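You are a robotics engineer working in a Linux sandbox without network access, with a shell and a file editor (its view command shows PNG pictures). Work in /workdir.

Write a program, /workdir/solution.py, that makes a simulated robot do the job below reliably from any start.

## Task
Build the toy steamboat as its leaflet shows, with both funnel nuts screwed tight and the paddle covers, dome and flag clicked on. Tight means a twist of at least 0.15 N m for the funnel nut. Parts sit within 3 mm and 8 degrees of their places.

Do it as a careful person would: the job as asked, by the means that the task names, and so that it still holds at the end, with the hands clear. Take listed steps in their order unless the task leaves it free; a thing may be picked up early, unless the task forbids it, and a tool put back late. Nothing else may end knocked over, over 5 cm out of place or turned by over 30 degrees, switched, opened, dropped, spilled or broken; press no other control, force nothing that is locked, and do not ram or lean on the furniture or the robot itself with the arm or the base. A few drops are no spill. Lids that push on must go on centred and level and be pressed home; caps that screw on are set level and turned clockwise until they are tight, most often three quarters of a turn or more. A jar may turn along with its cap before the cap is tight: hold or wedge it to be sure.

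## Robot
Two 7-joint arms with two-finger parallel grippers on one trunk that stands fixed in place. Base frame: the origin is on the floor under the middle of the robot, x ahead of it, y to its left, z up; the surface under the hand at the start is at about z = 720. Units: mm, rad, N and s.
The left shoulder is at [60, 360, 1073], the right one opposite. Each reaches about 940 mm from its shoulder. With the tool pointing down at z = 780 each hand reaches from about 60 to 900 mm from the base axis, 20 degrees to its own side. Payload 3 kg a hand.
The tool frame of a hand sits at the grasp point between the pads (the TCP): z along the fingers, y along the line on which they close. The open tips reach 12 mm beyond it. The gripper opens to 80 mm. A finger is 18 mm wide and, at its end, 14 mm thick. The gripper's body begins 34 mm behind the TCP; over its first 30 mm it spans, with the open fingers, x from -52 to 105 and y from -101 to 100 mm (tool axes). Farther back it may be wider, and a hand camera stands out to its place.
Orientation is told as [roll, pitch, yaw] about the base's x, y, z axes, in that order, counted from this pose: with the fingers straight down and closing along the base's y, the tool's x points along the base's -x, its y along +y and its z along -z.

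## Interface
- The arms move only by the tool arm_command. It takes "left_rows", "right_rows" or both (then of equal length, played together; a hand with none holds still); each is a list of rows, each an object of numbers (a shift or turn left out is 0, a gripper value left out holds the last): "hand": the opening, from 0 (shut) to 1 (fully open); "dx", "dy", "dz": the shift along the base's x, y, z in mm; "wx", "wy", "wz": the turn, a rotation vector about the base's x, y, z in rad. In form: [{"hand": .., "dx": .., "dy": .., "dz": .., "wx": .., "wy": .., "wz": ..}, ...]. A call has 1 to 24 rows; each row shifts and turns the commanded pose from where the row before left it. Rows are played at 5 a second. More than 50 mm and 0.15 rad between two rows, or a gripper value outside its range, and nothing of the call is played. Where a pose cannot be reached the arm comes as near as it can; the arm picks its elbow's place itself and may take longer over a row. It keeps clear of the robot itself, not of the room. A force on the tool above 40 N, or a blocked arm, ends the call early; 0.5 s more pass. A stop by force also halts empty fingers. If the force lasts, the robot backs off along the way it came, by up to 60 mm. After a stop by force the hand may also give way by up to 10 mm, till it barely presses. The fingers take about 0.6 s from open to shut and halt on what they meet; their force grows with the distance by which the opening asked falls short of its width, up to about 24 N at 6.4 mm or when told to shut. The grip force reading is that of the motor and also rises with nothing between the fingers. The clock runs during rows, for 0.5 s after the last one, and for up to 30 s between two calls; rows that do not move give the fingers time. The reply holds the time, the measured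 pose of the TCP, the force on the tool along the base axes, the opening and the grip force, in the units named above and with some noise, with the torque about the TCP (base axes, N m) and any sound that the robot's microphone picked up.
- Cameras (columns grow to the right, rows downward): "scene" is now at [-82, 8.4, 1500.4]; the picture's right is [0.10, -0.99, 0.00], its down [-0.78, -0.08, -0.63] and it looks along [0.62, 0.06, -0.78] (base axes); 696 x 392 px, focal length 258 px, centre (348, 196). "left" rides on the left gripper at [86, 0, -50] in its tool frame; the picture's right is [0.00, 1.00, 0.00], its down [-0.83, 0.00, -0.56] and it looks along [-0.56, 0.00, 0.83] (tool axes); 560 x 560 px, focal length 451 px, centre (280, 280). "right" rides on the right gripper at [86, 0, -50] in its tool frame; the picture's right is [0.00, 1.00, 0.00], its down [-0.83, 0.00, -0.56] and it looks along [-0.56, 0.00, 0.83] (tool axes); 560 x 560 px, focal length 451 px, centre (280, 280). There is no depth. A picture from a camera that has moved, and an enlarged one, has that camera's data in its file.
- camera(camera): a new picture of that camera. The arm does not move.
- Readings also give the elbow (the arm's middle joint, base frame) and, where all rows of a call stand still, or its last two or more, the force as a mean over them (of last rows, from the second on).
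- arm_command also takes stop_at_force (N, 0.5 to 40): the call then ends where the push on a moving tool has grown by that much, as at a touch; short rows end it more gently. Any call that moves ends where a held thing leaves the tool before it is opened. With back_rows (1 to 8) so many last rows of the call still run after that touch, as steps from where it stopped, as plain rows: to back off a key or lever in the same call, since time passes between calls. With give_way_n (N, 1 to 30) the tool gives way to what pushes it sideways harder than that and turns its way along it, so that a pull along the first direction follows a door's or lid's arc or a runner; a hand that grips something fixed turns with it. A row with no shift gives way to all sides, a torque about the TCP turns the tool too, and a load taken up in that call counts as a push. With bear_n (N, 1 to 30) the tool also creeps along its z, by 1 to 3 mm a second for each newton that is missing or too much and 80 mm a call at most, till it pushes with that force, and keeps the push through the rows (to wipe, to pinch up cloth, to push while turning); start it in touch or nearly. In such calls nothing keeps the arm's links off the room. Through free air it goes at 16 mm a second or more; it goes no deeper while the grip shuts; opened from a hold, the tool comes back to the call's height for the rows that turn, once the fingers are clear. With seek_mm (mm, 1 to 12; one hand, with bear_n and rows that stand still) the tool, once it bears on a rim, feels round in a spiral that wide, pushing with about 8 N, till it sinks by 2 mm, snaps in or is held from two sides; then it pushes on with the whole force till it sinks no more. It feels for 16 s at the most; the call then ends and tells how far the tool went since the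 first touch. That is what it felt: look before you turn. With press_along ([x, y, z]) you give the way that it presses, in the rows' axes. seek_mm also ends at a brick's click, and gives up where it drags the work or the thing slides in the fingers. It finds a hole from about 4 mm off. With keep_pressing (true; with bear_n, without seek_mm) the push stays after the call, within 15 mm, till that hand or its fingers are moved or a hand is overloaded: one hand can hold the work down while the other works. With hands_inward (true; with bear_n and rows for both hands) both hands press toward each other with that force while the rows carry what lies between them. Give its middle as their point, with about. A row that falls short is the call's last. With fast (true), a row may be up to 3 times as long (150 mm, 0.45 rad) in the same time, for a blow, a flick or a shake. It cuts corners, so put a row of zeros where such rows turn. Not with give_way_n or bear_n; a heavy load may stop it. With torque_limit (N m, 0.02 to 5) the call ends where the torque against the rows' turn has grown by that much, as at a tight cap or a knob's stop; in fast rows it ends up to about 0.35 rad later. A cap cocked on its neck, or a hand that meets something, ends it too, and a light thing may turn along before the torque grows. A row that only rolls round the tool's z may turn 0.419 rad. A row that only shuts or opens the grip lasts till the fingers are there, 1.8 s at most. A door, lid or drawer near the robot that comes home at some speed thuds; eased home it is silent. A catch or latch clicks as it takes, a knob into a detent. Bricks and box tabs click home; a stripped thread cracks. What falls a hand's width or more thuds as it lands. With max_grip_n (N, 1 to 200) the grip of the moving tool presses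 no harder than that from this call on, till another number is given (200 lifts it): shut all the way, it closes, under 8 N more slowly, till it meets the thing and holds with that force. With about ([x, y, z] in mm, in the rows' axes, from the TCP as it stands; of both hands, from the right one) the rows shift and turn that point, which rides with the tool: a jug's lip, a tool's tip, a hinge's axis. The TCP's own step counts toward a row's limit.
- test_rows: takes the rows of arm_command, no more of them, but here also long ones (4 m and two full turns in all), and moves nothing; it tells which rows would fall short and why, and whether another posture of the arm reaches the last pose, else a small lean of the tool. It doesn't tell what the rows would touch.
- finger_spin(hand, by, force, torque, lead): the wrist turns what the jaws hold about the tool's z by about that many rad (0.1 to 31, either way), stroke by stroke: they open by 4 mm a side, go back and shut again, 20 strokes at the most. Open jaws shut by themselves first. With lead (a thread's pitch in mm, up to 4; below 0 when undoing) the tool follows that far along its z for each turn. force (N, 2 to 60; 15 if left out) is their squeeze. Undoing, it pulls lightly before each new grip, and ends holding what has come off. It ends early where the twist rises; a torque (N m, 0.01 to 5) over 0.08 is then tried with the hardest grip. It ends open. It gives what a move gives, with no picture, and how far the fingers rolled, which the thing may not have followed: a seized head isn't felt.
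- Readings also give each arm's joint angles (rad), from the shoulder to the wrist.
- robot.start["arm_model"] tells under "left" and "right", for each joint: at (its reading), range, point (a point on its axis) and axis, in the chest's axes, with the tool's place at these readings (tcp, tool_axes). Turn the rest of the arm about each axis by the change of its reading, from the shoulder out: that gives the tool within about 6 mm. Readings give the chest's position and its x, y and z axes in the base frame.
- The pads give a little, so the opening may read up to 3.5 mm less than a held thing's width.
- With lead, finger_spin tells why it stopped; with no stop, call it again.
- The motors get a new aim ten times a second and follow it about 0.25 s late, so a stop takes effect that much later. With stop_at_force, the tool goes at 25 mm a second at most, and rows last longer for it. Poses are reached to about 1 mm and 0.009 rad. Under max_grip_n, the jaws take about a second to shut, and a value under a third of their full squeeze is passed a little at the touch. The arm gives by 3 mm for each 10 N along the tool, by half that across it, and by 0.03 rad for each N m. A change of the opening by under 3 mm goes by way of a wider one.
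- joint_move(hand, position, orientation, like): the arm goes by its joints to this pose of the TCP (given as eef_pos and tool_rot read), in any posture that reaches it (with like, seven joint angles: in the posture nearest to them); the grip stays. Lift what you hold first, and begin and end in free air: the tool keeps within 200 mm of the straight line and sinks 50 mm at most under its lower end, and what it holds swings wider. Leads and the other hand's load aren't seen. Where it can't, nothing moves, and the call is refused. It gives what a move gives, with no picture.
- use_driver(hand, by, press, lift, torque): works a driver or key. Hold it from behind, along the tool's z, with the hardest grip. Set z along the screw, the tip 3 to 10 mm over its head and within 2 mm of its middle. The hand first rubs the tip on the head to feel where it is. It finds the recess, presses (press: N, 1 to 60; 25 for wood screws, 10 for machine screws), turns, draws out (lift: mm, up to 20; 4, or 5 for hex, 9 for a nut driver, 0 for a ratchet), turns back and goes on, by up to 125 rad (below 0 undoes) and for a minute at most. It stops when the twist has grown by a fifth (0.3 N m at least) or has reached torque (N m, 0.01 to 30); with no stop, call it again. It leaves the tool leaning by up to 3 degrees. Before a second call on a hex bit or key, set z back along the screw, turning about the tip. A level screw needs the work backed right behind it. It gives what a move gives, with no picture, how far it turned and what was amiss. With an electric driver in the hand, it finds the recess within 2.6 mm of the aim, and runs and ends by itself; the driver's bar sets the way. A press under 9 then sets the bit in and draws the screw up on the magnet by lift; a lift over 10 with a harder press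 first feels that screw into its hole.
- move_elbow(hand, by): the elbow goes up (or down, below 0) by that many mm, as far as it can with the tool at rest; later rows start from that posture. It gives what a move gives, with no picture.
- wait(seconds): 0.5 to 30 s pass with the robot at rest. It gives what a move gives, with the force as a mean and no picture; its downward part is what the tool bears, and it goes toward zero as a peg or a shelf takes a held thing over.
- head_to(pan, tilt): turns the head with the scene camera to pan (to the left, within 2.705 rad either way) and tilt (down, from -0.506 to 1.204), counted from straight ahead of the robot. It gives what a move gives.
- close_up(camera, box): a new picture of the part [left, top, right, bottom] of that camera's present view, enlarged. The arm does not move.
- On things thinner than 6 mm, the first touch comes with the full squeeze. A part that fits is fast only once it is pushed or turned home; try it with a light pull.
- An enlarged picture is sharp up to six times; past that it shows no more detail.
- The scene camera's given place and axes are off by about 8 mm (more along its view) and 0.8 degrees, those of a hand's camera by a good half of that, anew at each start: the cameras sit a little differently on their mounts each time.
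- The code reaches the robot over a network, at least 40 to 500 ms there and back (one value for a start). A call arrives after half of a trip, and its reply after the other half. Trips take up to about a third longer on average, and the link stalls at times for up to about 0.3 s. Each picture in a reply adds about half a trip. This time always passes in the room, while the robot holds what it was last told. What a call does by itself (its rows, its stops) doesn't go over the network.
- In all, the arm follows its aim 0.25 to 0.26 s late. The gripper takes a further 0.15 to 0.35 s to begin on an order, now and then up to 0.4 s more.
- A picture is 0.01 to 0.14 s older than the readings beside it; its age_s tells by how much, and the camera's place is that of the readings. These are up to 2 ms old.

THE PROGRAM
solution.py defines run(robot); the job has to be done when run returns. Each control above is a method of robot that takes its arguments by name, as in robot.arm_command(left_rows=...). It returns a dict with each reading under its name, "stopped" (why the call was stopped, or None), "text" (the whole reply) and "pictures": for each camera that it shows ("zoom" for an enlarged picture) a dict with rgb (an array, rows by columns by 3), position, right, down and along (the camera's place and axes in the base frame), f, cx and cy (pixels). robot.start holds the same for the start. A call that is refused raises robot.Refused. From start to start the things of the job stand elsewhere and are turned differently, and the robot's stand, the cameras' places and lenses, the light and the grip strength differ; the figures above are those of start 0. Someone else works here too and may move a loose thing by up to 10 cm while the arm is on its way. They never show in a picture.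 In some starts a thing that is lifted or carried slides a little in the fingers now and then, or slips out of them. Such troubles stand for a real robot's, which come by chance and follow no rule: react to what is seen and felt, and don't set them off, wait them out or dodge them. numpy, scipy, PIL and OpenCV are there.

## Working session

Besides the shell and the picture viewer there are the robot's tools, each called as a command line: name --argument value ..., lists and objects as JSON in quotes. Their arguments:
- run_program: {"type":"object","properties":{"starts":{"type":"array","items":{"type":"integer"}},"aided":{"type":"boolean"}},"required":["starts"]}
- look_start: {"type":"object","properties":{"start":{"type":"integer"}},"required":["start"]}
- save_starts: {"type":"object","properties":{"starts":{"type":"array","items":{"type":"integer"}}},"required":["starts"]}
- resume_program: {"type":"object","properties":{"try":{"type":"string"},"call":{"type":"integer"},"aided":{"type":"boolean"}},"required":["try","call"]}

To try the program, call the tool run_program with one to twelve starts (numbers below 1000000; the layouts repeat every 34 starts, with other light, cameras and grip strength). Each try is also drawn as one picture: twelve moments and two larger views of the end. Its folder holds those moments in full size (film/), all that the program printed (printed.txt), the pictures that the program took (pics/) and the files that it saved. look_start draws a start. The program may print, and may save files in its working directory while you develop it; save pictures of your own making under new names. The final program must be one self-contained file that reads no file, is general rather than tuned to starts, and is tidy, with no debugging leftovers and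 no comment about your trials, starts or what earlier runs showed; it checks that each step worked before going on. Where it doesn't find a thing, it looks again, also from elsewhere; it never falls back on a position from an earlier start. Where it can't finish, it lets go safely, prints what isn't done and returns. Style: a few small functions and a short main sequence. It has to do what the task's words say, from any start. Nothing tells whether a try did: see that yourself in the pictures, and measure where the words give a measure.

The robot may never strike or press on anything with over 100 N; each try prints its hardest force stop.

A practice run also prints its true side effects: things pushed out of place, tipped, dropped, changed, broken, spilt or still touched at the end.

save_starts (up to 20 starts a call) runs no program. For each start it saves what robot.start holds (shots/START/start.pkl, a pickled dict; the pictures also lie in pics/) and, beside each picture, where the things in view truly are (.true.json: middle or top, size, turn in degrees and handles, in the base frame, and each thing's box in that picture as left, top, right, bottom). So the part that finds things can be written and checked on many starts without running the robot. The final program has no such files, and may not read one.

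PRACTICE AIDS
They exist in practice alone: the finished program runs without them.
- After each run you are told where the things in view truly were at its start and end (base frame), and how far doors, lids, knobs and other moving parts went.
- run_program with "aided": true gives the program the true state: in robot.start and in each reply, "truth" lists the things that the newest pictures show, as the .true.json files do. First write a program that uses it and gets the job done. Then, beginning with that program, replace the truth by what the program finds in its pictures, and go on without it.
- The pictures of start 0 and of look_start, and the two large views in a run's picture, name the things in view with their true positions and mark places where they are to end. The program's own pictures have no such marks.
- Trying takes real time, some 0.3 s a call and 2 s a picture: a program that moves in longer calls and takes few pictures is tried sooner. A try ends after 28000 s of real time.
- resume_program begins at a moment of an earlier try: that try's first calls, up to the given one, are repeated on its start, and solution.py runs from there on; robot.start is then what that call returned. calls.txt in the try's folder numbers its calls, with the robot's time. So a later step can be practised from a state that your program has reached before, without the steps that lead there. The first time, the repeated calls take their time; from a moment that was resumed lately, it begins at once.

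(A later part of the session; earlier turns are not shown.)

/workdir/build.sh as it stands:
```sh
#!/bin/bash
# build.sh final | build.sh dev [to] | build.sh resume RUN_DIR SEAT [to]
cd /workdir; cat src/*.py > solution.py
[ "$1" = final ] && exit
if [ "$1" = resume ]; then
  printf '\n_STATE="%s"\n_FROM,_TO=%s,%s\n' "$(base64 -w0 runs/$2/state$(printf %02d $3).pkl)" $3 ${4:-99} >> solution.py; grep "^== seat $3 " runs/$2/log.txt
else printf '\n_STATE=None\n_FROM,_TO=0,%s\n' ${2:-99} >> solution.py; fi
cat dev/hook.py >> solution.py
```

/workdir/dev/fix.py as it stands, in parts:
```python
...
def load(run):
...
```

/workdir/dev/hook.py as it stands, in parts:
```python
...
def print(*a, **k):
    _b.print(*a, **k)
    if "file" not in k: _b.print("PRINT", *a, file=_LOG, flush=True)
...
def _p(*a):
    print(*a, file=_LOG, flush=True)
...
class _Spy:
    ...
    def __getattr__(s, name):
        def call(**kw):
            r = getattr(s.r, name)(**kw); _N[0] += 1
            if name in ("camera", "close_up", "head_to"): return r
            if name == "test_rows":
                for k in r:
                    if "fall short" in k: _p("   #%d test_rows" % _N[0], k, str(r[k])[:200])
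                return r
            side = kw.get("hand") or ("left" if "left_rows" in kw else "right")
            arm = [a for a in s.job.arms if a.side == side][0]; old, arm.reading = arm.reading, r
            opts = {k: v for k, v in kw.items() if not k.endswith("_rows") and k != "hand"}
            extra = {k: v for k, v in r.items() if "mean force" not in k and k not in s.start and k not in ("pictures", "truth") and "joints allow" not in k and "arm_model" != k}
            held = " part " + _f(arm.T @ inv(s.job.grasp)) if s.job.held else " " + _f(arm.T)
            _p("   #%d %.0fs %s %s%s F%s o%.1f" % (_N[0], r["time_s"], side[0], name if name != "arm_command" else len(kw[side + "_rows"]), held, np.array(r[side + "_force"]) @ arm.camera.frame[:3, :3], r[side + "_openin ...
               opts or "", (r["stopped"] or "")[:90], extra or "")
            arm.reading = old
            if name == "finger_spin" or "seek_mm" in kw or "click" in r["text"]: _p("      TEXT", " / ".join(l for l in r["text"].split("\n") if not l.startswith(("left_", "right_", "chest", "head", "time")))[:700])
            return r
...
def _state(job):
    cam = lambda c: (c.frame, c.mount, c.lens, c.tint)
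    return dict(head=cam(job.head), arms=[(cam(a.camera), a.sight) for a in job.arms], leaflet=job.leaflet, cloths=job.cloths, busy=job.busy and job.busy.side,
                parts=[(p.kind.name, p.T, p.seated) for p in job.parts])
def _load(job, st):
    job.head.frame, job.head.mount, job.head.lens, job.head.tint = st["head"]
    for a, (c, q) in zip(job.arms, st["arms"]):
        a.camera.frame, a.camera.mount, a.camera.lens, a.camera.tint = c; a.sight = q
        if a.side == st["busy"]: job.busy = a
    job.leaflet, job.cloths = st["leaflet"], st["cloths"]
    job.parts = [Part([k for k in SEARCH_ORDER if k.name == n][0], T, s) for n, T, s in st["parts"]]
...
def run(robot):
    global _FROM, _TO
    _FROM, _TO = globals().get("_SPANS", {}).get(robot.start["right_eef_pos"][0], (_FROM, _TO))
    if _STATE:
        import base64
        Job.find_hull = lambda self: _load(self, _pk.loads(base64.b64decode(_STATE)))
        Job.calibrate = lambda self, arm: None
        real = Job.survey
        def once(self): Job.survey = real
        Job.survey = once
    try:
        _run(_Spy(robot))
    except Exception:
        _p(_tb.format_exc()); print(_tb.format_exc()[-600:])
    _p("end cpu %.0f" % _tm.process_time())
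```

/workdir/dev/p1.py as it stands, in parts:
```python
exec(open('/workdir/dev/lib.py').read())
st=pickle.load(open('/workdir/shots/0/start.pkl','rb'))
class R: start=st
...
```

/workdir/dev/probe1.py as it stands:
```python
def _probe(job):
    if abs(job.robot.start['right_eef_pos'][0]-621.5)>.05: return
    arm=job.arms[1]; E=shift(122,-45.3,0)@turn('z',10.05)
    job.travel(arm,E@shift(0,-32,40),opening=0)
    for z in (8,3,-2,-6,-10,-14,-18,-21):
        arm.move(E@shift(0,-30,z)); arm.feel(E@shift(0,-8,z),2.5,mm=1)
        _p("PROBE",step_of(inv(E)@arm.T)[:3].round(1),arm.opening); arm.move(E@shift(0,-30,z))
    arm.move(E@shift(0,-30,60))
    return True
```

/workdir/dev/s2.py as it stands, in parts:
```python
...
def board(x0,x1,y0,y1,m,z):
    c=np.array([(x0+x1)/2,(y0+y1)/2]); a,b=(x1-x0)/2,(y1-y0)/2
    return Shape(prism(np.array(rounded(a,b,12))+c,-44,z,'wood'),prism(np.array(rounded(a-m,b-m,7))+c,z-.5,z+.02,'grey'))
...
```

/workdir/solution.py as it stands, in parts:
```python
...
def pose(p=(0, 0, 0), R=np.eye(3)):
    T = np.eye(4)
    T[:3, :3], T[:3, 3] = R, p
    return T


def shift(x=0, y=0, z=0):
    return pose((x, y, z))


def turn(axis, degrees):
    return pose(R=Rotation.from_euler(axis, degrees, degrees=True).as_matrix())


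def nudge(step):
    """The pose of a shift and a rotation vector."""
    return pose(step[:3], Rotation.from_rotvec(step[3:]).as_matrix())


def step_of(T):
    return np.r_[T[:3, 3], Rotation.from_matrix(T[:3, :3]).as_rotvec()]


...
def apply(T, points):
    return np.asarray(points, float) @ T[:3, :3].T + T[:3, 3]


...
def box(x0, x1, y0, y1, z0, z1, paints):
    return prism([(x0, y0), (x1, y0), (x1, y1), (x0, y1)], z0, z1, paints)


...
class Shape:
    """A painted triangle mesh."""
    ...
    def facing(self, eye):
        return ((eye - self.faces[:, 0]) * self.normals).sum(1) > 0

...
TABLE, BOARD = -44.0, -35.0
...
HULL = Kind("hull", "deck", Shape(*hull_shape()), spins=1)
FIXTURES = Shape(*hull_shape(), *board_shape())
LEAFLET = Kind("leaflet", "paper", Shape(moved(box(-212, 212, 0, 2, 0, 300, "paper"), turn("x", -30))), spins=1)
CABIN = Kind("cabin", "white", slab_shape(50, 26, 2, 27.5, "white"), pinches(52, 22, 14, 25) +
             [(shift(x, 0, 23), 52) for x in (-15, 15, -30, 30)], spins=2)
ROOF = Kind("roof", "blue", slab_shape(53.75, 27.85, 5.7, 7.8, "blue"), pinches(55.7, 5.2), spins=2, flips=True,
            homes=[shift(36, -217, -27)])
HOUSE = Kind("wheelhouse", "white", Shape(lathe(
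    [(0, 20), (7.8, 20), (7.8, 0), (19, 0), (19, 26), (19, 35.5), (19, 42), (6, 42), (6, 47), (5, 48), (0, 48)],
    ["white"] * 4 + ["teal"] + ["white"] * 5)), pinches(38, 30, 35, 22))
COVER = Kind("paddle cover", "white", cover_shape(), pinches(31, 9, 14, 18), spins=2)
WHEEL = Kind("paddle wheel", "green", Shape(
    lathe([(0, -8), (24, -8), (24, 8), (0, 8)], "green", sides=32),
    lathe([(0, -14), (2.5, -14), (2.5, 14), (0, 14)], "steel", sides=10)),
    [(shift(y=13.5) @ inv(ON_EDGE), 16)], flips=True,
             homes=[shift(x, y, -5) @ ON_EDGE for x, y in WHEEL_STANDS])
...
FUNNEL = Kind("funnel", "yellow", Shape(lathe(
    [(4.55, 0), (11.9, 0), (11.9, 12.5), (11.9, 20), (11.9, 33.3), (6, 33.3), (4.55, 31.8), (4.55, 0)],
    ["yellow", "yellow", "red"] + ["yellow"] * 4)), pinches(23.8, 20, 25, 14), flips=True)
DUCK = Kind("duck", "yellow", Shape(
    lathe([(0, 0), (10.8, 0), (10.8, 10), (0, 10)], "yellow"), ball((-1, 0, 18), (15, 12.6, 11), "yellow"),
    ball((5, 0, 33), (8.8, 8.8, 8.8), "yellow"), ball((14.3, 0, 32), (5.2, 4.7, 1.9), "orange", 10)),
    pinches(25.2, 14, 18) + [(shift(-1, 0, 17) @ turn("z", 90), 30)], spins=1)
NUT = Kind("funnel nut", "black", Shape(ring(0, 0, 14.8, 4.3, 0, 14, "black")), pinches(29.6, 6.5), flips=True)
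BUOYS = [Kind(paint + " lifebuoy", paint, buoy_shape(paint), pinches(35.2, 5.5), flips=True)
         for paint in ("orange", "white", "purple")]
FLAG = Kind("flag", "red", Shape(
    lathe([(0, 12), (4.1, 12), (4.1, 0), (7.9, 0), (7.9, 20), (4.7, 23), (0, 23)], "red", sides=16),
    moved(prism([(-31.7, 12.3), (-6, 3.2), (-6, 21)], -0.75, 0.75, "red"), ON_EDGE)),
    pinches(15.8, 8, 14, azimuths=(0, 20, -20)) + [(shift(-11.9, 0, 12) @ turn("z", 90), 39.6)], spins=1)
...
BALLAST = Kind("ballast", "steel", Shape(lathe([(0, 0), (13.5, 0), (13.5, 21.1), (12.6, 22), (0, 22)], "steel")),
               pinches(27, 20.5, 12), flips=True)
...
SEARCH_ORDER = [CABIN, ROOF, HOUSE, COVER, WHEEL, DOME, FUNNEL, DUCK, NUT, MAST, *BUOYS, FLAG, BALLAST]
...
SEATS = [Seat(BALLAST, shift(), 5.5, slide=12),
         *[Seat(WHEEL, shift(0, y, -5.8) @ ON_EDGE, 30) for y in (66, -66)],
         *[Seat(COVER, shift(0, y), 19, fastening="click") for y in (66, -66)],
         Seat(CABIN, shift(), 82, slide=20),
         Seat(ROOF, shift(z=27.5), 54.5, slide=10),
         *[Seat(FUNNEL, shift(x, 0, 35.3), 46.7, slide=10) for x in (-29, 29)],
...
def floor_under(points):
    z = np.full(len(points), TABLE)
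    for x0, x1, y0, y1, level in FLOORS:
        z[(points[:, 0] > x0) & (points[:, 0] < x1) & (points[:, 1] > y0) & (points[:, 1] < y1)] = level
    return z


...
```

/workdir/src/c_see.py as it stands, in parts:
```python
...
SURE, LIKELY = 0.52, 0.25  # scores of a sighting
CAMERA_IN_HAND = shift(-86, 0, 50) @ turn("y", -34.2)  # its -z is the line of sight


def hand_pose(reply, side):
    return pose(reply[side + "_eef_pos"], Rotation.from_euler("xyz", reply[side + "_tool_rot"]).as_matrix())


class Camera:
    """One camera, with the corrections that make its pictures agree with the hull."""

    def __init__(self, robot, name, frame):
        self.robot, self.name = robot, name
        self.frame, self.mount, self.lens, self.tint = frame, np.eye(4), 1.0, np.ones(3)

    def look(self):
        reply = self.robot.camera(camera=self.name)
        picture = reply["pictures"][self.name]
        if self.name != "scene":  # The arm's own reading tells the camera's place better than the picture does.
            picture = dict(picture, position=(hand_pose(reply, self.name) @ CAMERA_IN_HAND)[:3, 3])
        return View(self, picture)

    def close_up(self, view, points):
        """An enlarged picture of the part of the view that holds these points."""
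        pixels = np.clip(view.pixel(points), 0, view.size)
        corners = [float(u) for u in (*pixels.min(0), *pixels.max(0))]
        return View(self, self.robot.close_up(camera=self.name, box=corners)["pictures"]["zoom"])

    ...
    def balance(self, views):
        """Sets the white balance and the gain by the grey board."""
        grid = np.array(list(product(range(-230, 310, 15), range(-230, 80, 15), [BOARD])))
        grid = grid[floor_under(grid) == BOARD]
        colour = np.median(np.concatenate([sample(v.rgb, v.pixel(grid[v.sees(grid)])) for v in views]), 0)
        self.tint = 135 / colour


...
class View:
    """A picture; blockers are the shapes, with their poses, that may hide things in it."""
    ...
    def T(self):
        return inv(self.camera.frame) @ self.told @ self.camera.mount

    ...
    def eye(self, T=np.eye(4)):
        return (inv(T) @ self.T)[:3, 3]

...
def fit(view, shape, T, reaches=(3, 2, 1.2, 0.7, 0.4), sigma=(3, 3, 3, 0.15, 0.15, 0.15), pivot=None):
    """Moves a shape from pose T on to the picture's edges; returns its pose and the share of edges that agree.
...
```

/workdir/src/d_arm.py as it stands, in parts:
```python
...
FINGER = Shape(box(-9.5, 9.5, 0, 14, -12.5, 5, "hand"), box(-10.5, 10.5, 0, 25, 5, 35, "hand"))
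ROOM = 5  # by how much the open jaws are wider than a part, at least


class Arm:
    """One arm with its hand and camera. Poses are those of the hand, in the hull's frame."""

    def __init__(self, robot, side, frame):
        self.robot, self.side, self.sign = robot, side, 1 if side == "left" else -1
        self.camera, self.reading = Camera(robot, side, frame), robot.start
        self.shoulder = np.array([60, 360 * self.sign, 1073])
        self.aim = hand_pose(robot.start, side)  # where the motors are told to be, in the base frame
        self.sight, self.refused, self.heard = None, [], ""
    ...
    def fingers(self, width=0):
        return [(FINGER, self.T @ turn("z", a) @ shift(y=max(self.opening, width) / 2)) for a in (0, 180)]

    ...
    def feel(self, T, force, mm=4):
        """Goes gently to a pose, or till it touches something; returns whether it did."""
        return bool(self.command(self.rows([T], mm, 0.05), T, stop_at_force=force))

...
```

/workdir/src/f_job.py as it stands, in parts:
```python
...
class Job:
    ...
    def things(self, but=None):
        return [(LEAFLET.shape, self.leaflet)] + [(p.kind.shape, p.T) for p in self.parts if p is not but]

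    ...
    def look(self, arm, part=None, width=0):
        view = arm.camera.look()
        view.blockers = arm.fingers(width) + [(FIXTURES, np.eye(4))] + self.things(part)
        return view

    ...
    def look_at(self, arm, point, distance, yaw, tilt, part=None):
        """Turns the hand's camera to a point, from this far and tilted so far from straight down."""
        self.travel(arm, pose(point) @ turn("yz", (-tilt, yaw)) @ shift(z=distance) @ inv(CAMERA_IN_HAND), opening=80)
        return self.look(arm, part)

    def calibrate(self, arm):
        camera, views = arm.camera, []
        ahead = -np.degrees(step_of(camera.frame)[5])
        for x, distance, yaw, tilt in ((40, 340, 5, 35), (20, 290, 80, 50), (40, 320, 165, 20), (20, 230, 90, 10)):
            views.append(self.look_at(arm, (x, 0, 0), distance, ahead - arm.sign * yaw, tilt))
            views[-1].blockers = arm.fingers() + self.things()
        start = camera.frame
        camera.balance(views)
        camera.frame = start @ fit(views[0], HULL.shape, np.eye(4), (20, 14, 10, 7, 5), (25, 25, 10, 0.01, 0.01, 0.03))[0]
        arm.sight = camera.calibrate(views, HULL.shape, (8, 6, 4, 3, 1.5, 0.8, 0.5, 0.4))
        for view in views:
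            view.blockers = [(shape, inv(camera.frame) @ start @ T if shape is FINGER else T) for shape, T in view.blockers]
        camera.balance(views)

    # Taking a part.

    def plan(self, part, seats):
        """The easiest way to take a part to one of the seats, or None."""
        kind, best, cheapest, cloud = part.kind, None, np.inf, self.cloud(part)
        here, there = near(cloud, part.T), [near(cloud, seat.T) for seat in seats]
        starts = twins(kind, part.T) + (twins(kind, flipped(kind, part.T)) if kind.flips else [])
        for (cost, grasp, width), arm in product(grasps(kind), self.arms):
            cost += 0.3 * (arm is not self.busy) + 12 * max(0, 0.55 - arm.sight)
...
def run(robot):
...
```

```bash
cd /workdir
python - <<'E'
def sub(f,a,b):
    s=open(f).read(); assert a in s,(f,a); open(f,'w').write(s.replace(a,b,1))
def between(f,a,b,new):
    s=open(f).read(); i=s.index(a); j=s.index(b,i) if b else len(s); open(f,'w').write(s[:i]+new+s[j:])
C='src/c_see.py'
between(C,'    def look(self):','    def close_up','''    def look(self):
        return View(self, self.robot.camera(camera=self.name)["pictures"][self.name])

''')
between(C,'CAMERA_IN_HAND = shift','class Camera','\n\n')
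sub(C,'''np.eye(4), 1.0, np.ones(3)
''','''np.eye(4), 1.0, np.ones(3)
        self.offset = np.zeros(3)  # from the place that a picture tells to the one that the arm's reading gives
''')
sub(C,'inv(self.camera.frame) @ self.told @ self.camera.mount','inv(self.camera.frame) @ pose(self.camera.offset) @ self.told @ self.camera.mount')
A='src/d_arm.py'
sub(A,'ROOM = 5 ','CAMERA_IN_HAND = shift(-86, 0, 50) @ turn("y", -34.2)  # its -z is the line of sight\nROOM = 5 ')
sub(A,'class Arm:','''def hand_pose(reply, side):
    return pose(reply[side + "_eef_pos"], Rotation.from_euler("xyz", reply[side + "_tool_rot"]).as_matrix())


class Arm:''')
J='src/f_job.py'
between(J,'    def calibrate(self, arm):','    # Taking a part.','''    def calibrate(self, arm):
        """Shows the hull to a hand's camera from several sides."""
        camera, views, offsets = arm.camera, [], []
        ahead = -np.degrees(step_of(camera.frame)[5])
        for x, distance, yaw, tilt in ((40, 340, 5, 35), (20, 290, 80, 50), (40, 320, 165, 20), (20, 230, 90, 10)):
            views.append(self.look_at(arm, (x, 0, 0), distance, ahead - arm.sign * yaw, tilt))
            views[-1].blockers = arm.fingers() + self.things()
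            offsets.append((camera.frame @ arm.T @ CAMERA_IN_HAND - views[-1].told)[:3, 3])
        camera.offset = np.mean(offsets, 0)
        camera.frame = camera.frame @ fit(views[0], HULL.shape, np.eye(4), (20, 14, 10, 7, 5), (25, 25, 10, 0.01, 0.01, 0.03))[0]
        arm.sight = camera.calibrate(views, HULL.shape, (8, 6, 4, 3, 1.5, 0.8, 0.5, 0.4))
        camera.balance(views)

''')
H='dev/hook.py'
sub(H,'(c.frame, c.mount, c.lens, c.tint)','(c.frame, c.mount, c.lens, c.tint, c.offset)')
sub(H,'job.head.tint = st','job.head.tint, job.head.offset = st')
sub(H,'a.camera.tint = c','a.camera.tint, a.camera.offset = c')
sub(H,'print(_tb.format_exc()[-600:])','_b.print(_tb.format_exc()[-150:])')
E
cat > dev/mock.py <<'E'
"""Offline smoke test: python dev/mock.py [seed] [first last] ; runs solution.py (dev build) on a crude kinematic world in /tmp/mock."""
import os,sys,pickle,time,glob
os.environ['OMP_NUM_THREADS']='1'
seed=int(sys.argv[1]) if len(sys.argv)>1 else 0
os.makedirs('/tmp/mock%d'%seed,exist_ok=True); os.chdir('/tmp/mock%d'%seed); [os.remove(f) for f in glob.glob('*')]
exec(open('/workdir/solution.py').read())
if len(sys.argv)>3: _FROM,_TO=int(sys.argv[2]),int(sys.argv[3])
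TROUBLE=os.environ.get('TROUBLE','')
rng=np.random.default_rng(seed)
COL=dict(yellow=(225,170,40),orange=(225,110,35),brown=(105,62,36),red=(180,45,45),green=(30,100,50),blue=(60,100,180),teal=(70,135,170),purple=(115,60,150),black=(35,35,35),white=(235,233,228),paper=(220,218,210),steel=(190,190,190),deck=(225,195,145),wood=(180,135,85),grey=(135,135,135),hand=(50,45,45))
F=shift(628,95.5,764.4)@turn('z',-90); CAM=CAMERA_IN_HAND@turn('x',180)@turn('z',-90)
KINDS={k.name:k for k in SEARCH_ORDER}
TAB=Shape(box(-520,560,-290,380,TABLE-5,TABLE,'wood'))
class Mock:
    class Refused(Exception): pass
    def __init__(s):
        s.parts=[[KINDS[n],T] for n,T in pickle.load(open('/workdir/dev/parts0.pkl','rb'))]
        for p in s.parts:
            if p[0] is WHEEL: p[1]=min(WHEEL.homes,key=lambda h:norm((h-p[1])[:3,3]))
            elif p[0] is COVER and p[1][0,3]>-260: p[1]=shift(-190,-20,BOARD)
            elif p[0] is NUT and p[1][2,2]<.95: p[1]=shift(160,-130,BOARD)
            elif p[0] is BUOYS[1]: p[1]=shift(437,-186,TABLE)
            if 'lie' in TROUBLE and p[0] in (BALLAST,FUNNEL,HOUSE,DUCK,FLAG): p[1]=s.lay(p[0],p[1][:2,3]+[0,30*(p[1][1,3]<-240)])
        s.hand={'left':shift(592,315,981),'right':shift(521,-120,1013)}; s.open={'left':80,'right':80}; s.held={}; s.t=0; s.fast=set()
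        st=pickle.load(open('/workdir/shots/0/start.pkl','rb')); s.start=s.reply()
        s.head=pose((-82,0,1500),np.array([[0,-1,0],[-np.sin(.8),0,-np.cos(.8)],[np.cos(.8),0,-np.sin(.8)]]).T)
    def lay(s,k,xy):
        R=turn('zxz',(rng.choice([90,270]) if k.spins else 0,90,rng.uniform(0,360))); c=apply(R,k.shape.corners); m=apply(R,k.shape.middle)
        return shift(xy[0]-m[0],xy[1]-m[1],floor_under(np.array([[*xy,0]]))[0]-c[:,2].min())@R
    def reply(s,stopped=None,text=''):
        r=dict(time_s=s.t,stopped=stopped,text=text,pictures={})
        for h,T in s.hand.items():
            r.update({h+'_eef_pos':list(T[:3,3]),h+'_tool_rot':list(Rotation.from_matrix(T[:3,:3]).as_euler('xyz')),h+'_opening':s.open[h],h+'_force':[0,0,0.],h+'_wrist_torque':[0,0,0.]})
        return r
    def head_to(s,pan,tilt): return s.reply()
    def wait(s,seconds): return s.reply()
    def test_rows(s,**k): return dict(text='',stopped=None,pictures={})
    def seat(s,p):
        c=[q for q in SEATS if q.kind is p[0] and norm((q.T-p[1])[:2,3])<2.5 or q.kind is p[0] and norm((apply(q.T,q.kind.shape.middle)-apply(p[1],q.kind.shape.middle))[:2])<2.5]
        return c[0] if c else None
    def over(s,p):
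        q=s.seat(p); c=apply(p[1],p[0].shape.corners)
        if q: return c[:,2].min()-apply(q.T,p[0].shape.corners)[:,2].min()
        return c[:,2].min()-floor_under(c.mean(0)[None])[0] if p[0] is not WHEEL else 9
    def jaws(s,h,o):
        H=inv(F)@s.hand[h]
        if h in s.held:
            if o<s.open[h]+1: return
            p=s.held.pop(h)[0]; p[1]=shift(z=-s.over(p))@p[1]
        if o<s.open[h]:
            for p in s.parts:
                c=apply(inv(H)@p[1],p[0].shape.cloud); c=c[(abs(c[:,0])<9)&(c[:,2]>-12)&(c[:,2]<6)&(abs(c[:,1])<s.open[h]/2+.5)]
                if len(c) and np.ptp(c[:,1])>o:
                    G=shift(y=-(c[:,1].max()+c[:,1].min())/2)@inv(H)@p[1]; s.held[h]=[p,G]; p[1]=H@G; o=np.ptp(c[:,1])-.3; break
        s.open[h]=o
    def arm_command(s,left_rows=None,right_rows=None,**o):
        h='left' if left_rows else 'right'; rows=left_rows or right_rows; assert 0<len(rows)<=24; s.t+=.5; text=''
        for r in rows:
            d=np.array([r.get(k,0) for k in('dx','dy','dz','wx','wy','wz')]); assert norm(d[:3])<=50 and norm(d[3:])<=.15,r; s.t+=.2
            T=s.hand[h]; s.hand[h]=pose(T[:3,3]+d[:3],nudge(d)[:3,:3]@T[:3,:3])
            if 'hand' in r: assert 0<=r['hand']<=1; s.jaws(h,r['hand']*80)
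            if h in s.held:
                p,G=s.held[h]
                if 'slide' in TROUBLE and norm(d[:2])>15 and rng.random()<.06: G=s.held[h][1]=shift(z=-rng.uniform(0,3))@turn('y',rng.normal(0,6))@G; _p('MOCK slide')
                p[1]=inv(F)@s.hand[h]@G
                if 'drop' in TROUBLE and norm(d[:2])>15 and rng.random()<.04 and p[0] not in (WHEEL,COVER,ROOF,CABIN) and p[1][1,3]<-110:
                    s.held.pop(h); s.open[h]=0; p[1]=s.lay(p[0],p[1][:2,3]) if p[0].shape.corners[:,2].max()>20 else shift(*p[1][:2,3],floor_under(p[1][None,:3,3])[0]); _p('MOCK drop'); return s.reply('the held thing left the tool')
                q=s.seat(p); stop=0
                if q and q.fastening=='screw' and id(p) not in s.fast: stop=6
                if d[2]<0 and s.over(p)<stop:
                    s.hand[h]=shift(z=stop-s.over(p))@s.hand[h]; p[1]=inv(F)@s.hand[h]@G
                    return s.reply('force','sound: a click' if q and q.fastening=='click' and o.get('stop_at_force',0)>10 else '')
            elif 'move' in TROUBLE and norm(d[:2])>15 and rng.random()<.01:
                p=[p for p in s.parts if not s.seat(p) and not p[0].homes]
                if p: p=p[rng.integers(len(p))]; U=shift(*rng.normal(0,40,2))@p[1]
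                if p and U[1,3]>-260 and U[1,3]<-110 and all(norm((U-q[1])[:2,3])>70 for q in s.parts if q is not p): p[1]=U; p[1]=shift(z=-s.over(p))@U; _p('MOCK move',p[0].name)
        return s.reply(text=text)
    def finger_spin(s,hand,**o):
        if hand in s.held:
            p=s.held[hand][0]; s.hand[hand]=shift(z=-s.over(p))@s.hand[hand]; s.jaws(hand,s.open[hand]+8)
        return s.reply('the twist has reached 0.22 N m: tight','tight')
    def render(s,name,box=None):
        T,f,c,size=(s.head,258,np.array([348,196.]),np.array([696,392])) if name=='scene' else (s.hand[name]@CAM,451,np.array([280,280.]),np.array([560,560]))
        if box:
            assert 0<=box[0]<box[2]<=size[0] and 0<=box[1]<box[3]<=size[1]
            k=700/max(box[2]-box[0],box[3]-box[1]); f*=k; c=(c-box[:2])*k; size=np.round(np.subtract(box[2:],box[:2])*k).astype(int)
        E=inv(F)@T; items=[(TAB,np.eye(4)),(FIXTURES,np.eye(4)),(LEAFLET.shape,shift(-13,136,TABLE))]+[(k.shape,U) for k,U in s.parts]
        if name!='scene': items+=[(FINGER,inv(F)@s.hand[name]@turn('z',a)@shift(y=s.open[name]/2)) for a in(0,180)]
        W,H=size*2; im=np.full((H,W,3),170,np.uint8); Z=np.zeros((H,W),np.float32)
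        for sh,U in items:
            m=sh.facing((inv(U)@E)[:3,3]); Q=apply(inv(E)@U,sh.faces[m]); N=sh.normals[m]@U[:3,:3].T
            for q,n,pt in zip(Q,N,sh.paints[m]):
                nn=np.cross(q[1]-q[0],q[2]-q[0]); nn/=nn@q[0]
                if q[:,2].min()<8:
                    out=[]
                    for a,b in zip(q,np.roll(q,-1,0)):
                        if a[2]>=8: out.append(a)
                        if (a[2]>=8)!=(b[2]>=8): out.append(a+(b-a)*(8-a[2])/(b[2]-a[2]))
                    if len(out)<3: continue
                    q=np.array(out)
                u=(q[:,:2]/q[:,2:]*f+c)*2-.5; lo=np.maximum(np.floor(u.min(0)),0).astype(int); hi=np.minimum(np.ceil(u.max(0))+1,[W,H]).astype(int)
                if (hi<=lo).any(): continue
                x,y=np.arange(lo[0],hi[0],dtype=np.float32)[None],np.arange(lo[1],hi[1],dtype=np.float32)[:,None]
                mask=np.ones((len(y),x.shape[1]),bool)
                for a,b in zip(u,np.roll(u,-1,0)): mask&=np.float32(b[0]-a[0])*(y-np.float32(a[1]))<=np.float32(b[1]-a[1])*(x-np.float32(a[0]))+1e-3
                z=np.float32(nn[0]/f)*((x+.5)/2-np.float32(c[0]))+np.float32(nn[1]/f)*((y+.5)/2-np.float32(c[1]))+np.float32(nn[2]); Zs=Z[lo[1]:hi[1],lo[0]:hi[0]]
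                mask&=z>Zs; Zs[mask]=z[mask]; im[lo[1]:hi[1],lo[0]:hi[0]][mask]=np.array(COL[pt])*(.72+.28*n[2]+.08*n[0])
        rgb=cv2.resize(im,tuple(size),interpolation=cv2.INTER_AREA)
        return dict(rgb=rgb,position=T[:3,3]+(name!='scene')*np.array([1,.5,-1]),right=T[:3,0],down=T[:3,1],along=T[:3,2],f=f,cx=c[0],cy=c[1])
    def camera(s,camera): return dict(pictures={camera:s.render(camera)})
    def close_up(s,camera,box): return dict(pictures={'zoom':s.render(camera,box)})
m=Mock(); t=time.time(); run(m)
print('mock: %.0fs real, %.0fs sim; not seated:'%(time.time()-t,m.t),[p[0].name for p in m.parts if not m.seat(p) or abs(m.over(p))>1])
E
cp /tmp/parts0.pkl dev/; ./build.sh dev; timeout 500 python dev/mock.py 0; grep -v '^   #' /tmp/mock0/log.txt | cut -c1-170 | head -90
```

```text
there is no way to grasp the paddle wheel
there is no way to grasp the paddle wheel
there is no way to grasp the paddle wheel
there is no way to grasp the paddle wheel
there is no way to grasp the paddle wheel
mock: 239s real, 471s sim; not seated: ['paddle cover', 'paddle wheel']
survey: cabin [  30. -134.  -35.] t0; roof [  35. -218.  -27.] t0; wheelhouse [-189. -263.  -39.] t16; paddle cover [-330. -123.  -44.] t0; paddle cover [-190.  -20.  -35
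calib right 0.69 [628.0 95.5 764.4 | 0.0 -0.0 -90.0] [-0.0 -0.0 -0.0 | -0.0 0.0 -0.0] 0.9999 [1.0, 1.0, 1.0]
calib left 0.70 [628.0 95.5 764.5 | -0.0 -0.0 -90.0] [0.0 -0.1 -0.2 | -0.0 -0.0 -0.0] 1.0001 [1.0, 1.0, 1.0]
== seat 0 ballast after call 30 cpu 44
 refit ballast [209.0 -198.4 -35.2 | -0.2 -0.3 0.1] moved 0.2 score 0.79 sup 0.65 img 0
 in hand ballast slip [-0.1 0.0 0.1 | 0.1 0.2 -0.0] sup 0.70 hull off [-0.1  0.  -0. ] 0.74 img 1
 INSPECT ballast off [-1.8 0.2 1.9 | 0.6 1.4 2.5] sup 0.54 True img 2
== seat 1 paddle wheel after call 47 cpu 55
 refit paddle wheel [-210.0 -128.0 -5.1 | 89.9 0.1 -0.1] moved 0.1 score 0.86 sup 0.76 img 3
PRINT there is no way to grasp the paddle wheel
 refit paddle wheel [-210.1 -128.0 -5.0 | 90.0 0.3 -0.2] moved 0.1 score 0.86 sup 0.76 img 4
PRINT there is no way to grasp the paddle wheel
 refit paddle wheel [-210.0 -128.0 -5.0 | 89.9 0.0 0.0] moved 0.1 score 0.86 sup 0.75 img 5
PRINT there is no way to grasp the paddle wheel
 refit paddle wheel [-210.0 -128.0 -5.0 | 90.1 0.1 -0.0] moved 0.1 score 0.84 sup 0.75 img 6
PRINT there is no way to grasp the paddle wheel
 refit paddle wheel [-210.0 -128.0 -5.0 | 89.9 0.0 0.0] moved 0.1 score 0.86 sup 0.76 img 7
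PRINT there is no way to grasp the paddle wheel
== seat 2 paddle wheel after call 62 cpu 78
 refit paddle wheel [-210.2 -128.0 -5.0 | 89.6 9.7 -9.8] moved 0.2 score 1.00 sup 0.79 img 8
 in hand paddle wheel slip [0.3 0.0 -0.1 | 0.0 0.3 -0.0] sup 0.74 hull off [-0.1  0.  -0. ] 0.75 img 9
 INSPECT paddle wheel off [-0.2 0.1 -0.0 | 0.1 0.0 -0.6] sup 0.78 True img 10
== seat 3 paddle cover after call 80 cpu 84
 refit paddle cover [-330.3 -123.2 -43.8 | 0.2 -0.1 67.6] moved 0.2 score 0.95 sup 0.76 img 11
 in hand paddle cover slip [0.0 0.0 -0.0 | -0.1 -0.1 0.0] sup 0.76 hull off [0. 0. 0.] 0.00 img 12
 INSPECT paddle cover off [-0.1 0.0 0.1 | 0.1 0.2 0.0] sup 0.72 False img 13
 refit paddle cover [249.9 -100.0 -35.0 | 0.1 0.1 0.0] moved 0.1 score 0.93 sup 0.73 img 14
 in hand paddle cover slip [0.0 0.0 -0.1 | 0.0 -0.1 0.0] sup 0.76 hull off [0. 0. 0.] 0.00 img 15
 INSPECT paddle cover off [-0.1 -0.0 0.0 | -0.0 0.1 -0.0] sup 0.72 False img 16
 refit paddle cover [249.9 -100.0 -35.1 | -0.0 0.1 -0.0] moved 0.1 score 0.93 sup 0.73 img 17
 in hand paddle cover slip [0.0 0.0 -0.1 | 0.0 -0.1 0.0] sup 0.76 hull off [0. 0. 0.] 0.00 img 18
 INSPECT paddle cover off [-0.1 -0.0 -0.0 | 0.0 0.1 -0.0] sup 0.72 False img 19
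 refit paddle cover [249.9 -100.0 -35.1 | -0.0 0.1 -0.0] moved 0.1 score 0.93 sup 0.73 img 20
 in hand paddle cover slip [0.0 0.0 -0.1 | -0.0 -0.1 0.0] sup 0.76 hull off [0. 0. 0.] 0.00 img 21
 INSPECT paddle cover off [-0.1 -0.0 0.0 | -0.0 0.1 -0.0] sup 0.72 False img 22
 refit paddle cover [249.9 -100.0 -35.1 | -0.0 0.1 -0.0] moved 0.1 score 0.93 sup 0.73 img 23
 in hand paddle cover slip [0.0 0.0 -0.1 | 0.0 -0.1 0.0] sup 0.76 hull off [0. 0. 0.] 0.00 img 24
 INSPECT paddle cover off [-0.1 0.0 -0.0 | 0.1 0.1 -0.0] sup 0.72 False img 25
== seat 4 paddle cover after call 170 cpu 113
 refit paddle cover [249.9 -100.0 -35.1 | 0.0 0.1 -0.0] moved 0.1 score 0.93 sup 0.73 img 26
 in hand paddle cover slip [0.0 0.0 -0.1 | 0.0 -0.1 0.0] sup 0.75 hull off [-0.2  0.   0. ] 0.73 img 27
      TEXT sound: a click
 INSPECT paddle cover off [-0.1 -0.0 0.1 | 0.0 0.0 -0.0] sup 0.72 True img 28
== seat 5 cabin after call 189 cpu 119
 refit cabin [30.1 -133.8 -34.9 | 0.2 0.0 1.8] moved 0.1 score 0.96 sup 0.79 img 29
 in hand cabin slip [-0.0 0.0 -0.0 | -0.1 -0.1 0.0] sup 0.76 hull off [-0.1  0.   0. ] 0.71 img 30
 INSPECT cabin off [-0.0 0.0 0.1 | 0.1 0.0 -0.0] sup 0.78 True img 31
== seat 6 roof after call 208 cpu 128
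 refit roof [34.9 -218.2 -27.3 | 0.4 -0.1 -0.0] moved 0.2 score 0.99 sup 0.79 img 32
 in hand roof slip [0.0 0.0 -0.0 | 0.0 0.0 0.0] sup 0.79 hull off [-0.1  0.  -0.1] 0.66 img 33
 INSPECT roof off [-0.0 -0.0 -0.0 | 0.0 -0.1 -0.0] sup 0.78 True img 34
== seat 7 funnel after call 226 cpu 135
 refit funnel [-360.4 -235.1 -43.9 | 0.4 0.3 -4.5] moved 0.1 score 0.94 sup 0.75 img 35
 in hand funnel slip [-0.1 0.0 0.1 | 0.0 -0.1 -0.0] sup 0.76 hull off [-0.1  0.1 -0.1] 0.72 img 36
 INSPECT funnel off [-0.0 -0.0 0.2 | 0.0 -0.1 -0.2] sup 0.72 True img 37
== seat 8 funnel after call 244 cpu 142
 refit funnel [-55.1 -268.3 -44.1 | 0.1 0.2 -3.5] moved 0.1 score 0.94 sup 0.75 img 38
 in hand funnel slip [-0.1 0.0 0.1 | 0.0 -0.1 -0.0] sup 0.76 hull off [-0.1  0.1 -0.2] 0.71 img 39
 INSPECT funnel off [0.0 -0.0 0.0 | -0.0 0.0 -1.7] sup 0.73 True img 40
== seat 9 funnel nut after call 262 cpu 149
 refit funnel nut [-90.7 -150.1 -35.1 | 0.1 0.0 2.9] moved 0.1 score 0.99 sup 0.78 img 41
 in hand funnel nut slip [-0.0 0.0 0.1 | -0.0 -0.0 0.1] sup 0.75 hull off [-0.   0.1 -0.1] 0.72 img 42
      TEXT tight
 INSPECT funnel nut off [-0.0 0.0 -0.0 | 0.0 0.0 2.3] sup 0.76 True img 43
== seat 10 funnel nut after call 281 cpu 156
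 refit funnel nut [160.0 -130.0 -35.2 | 0.0 -0.1 0.1] moved 0.3 score 0.96 sup 0.78 img 44
 in hand funnel nut slip [-0.0 0.0 0.1 | -0.0 0.0 0.0] sup 0.73 hull off [-0.1  0.  -0.1] 0.71 img 45
      TEXT tight
 INSPECT funnel nut off [-0.0 -0.0 -0.1 | -0.0 -0.0 0.1] sup 0.76 True img 46
== seat 11 wheelhouse after call 300 cpu 164
 refit wheelhouse [-189.0 -263.1 -38.6 | 16.4 1.0 -2.0] moved 0.1 score 0.84 sup 0.72 img 47
 in hand wheelhouse slip [0.1 -0.0 -0.0 | 0.0 -0.0 -0.1] sup 0.72 hull off [-0. -0.  0.] 0.76 img 48
 INSPECT wheelhouse off [-0.1 -0.0 0.0 | -0.0 0.0 -3.5] sup 0.71 True img 49
== seat 12 duck after call 319 cpu 173
 refit duck [289.5 163.6 -44.0 | -0.2 -0.0 -163.3] moved 0.1 score 0.96 sup 0.77 img 50
 in hand duck slip [0.3 -0.1 -0.1 | 0.0 0.4 0.0] sup 0.74 hull off [0. 0. 0.] 0.00 img 51
 INSPECT duck off [-0.2 -0.0 0.2 | 0.0 -0.8 -0.0] sup 0.75 False img 52
 refit duck [279.9 -100.1 -35.0 | 0.2 -0.3 59.9] moved 0.3 score 0.89 sup 0.70 img 53
 in hand duck slip [0.1 0.1 -0.0 | 0.0 0.0 0.0] sup 0.72 hull off [-0.  -0.1 -0. ] 0.79 img 54
 INSPECT duck off [0.4 0.0 0.0 | 0.0 -0.4 0.0] sup 0.71 True img 55
== seat 13 mast after call 356 cpu 186
 refit mast [286.8 51.8 -35.0 | -0.1 -0.6 0.6] moved 0.3 score 0.78 sup 0.74 img 56
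 in hand mast slip [0.8 0.1 -0.4 | -0.1 -0.1 0.0] sup 0.74 hull off [-0.  -0.1  0. ] 0.76 img 57
 INSPECT mast off [-1.0 0.0 0.0 | 0.1 0.3 -0.1] sup 0.73 True img 58
== seat 14 dome after call 374 cpu 192
 refit dome [279.9 -205.9 -34.6 | 0.9 0.5 -2.3] moved 0.2 score 0.94 sup 0.65 img 59
 in hand dome slip [0.2 0.0 -0.0 | -0.0 0.8 0.0] sup 0.68 hull off [ 0.  -0.  -0.1] 0.73 img 60
      TEXT sound: a click
 INSPECT dome off [0.2 -0.0 -0.0 | -0.4 -1.3 0.3] sup 0.61 True img 61
== seat 15 flag after call 393 cpu 200
```

```bash
cd /workdir && python - <<'E'
exec(open('dev/lib.py').read())
for f in ('/tmp/mock0/state01.pkl','runs/011_start0/state01.pkl'):
    st=pickle.load(open(f,'rb')); print(step_of(st['leaflet']))
E
grep -n "recognise(view, LEAFLET" -B3 src/f_job.py
```

```text
[ -3.02  95.42 -44.     0.     0.    -0.  ]
[-13.77 143.71 -43.82   0.     0.    -0.01]
77-            arm.camera.frame = head.frame
78-        view = head.close_up(wide, list(product((-400, 450), (60, 330), (TABLE, 120))))
79-        stands = [shift(x, 150, TABLE) @ turn("z", a) for a in range(-28, 29, 4) for x in (-40, 80)]
80:        self.leaflet = recognise(view, LEAFLET, stands, (2, 2, 0.01, 0.01, 0.01, 1))[1]
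```

```bash
cd /workdir && python - <<'E'
def sub(f,a,b):
    s=open(f).read(); assert a in s,(f,a); open(f,'w').write(s.replace(a,b,1))
sub('src/f_job.py','''(2, 2, 0.01, 0.01, 0.01, 1))[1]
''','''(2, 2, 0.01, 0.01, 0.01, 1))[1]
        self.leaflet[1, 3] = max(self.leaflet[1, 3], 122)  # It stands clear of the board.
''')
E
./build.sh dev; cat dev/probe1.py >> solution.py; echo '_SPANS={521.2:(0,5),504.0:(0,5),561.6:(5,11),523.8:(5,11),574.7:(11,19),534.1:(11,19)}' >> solution.py
```

```text
(no output)
```

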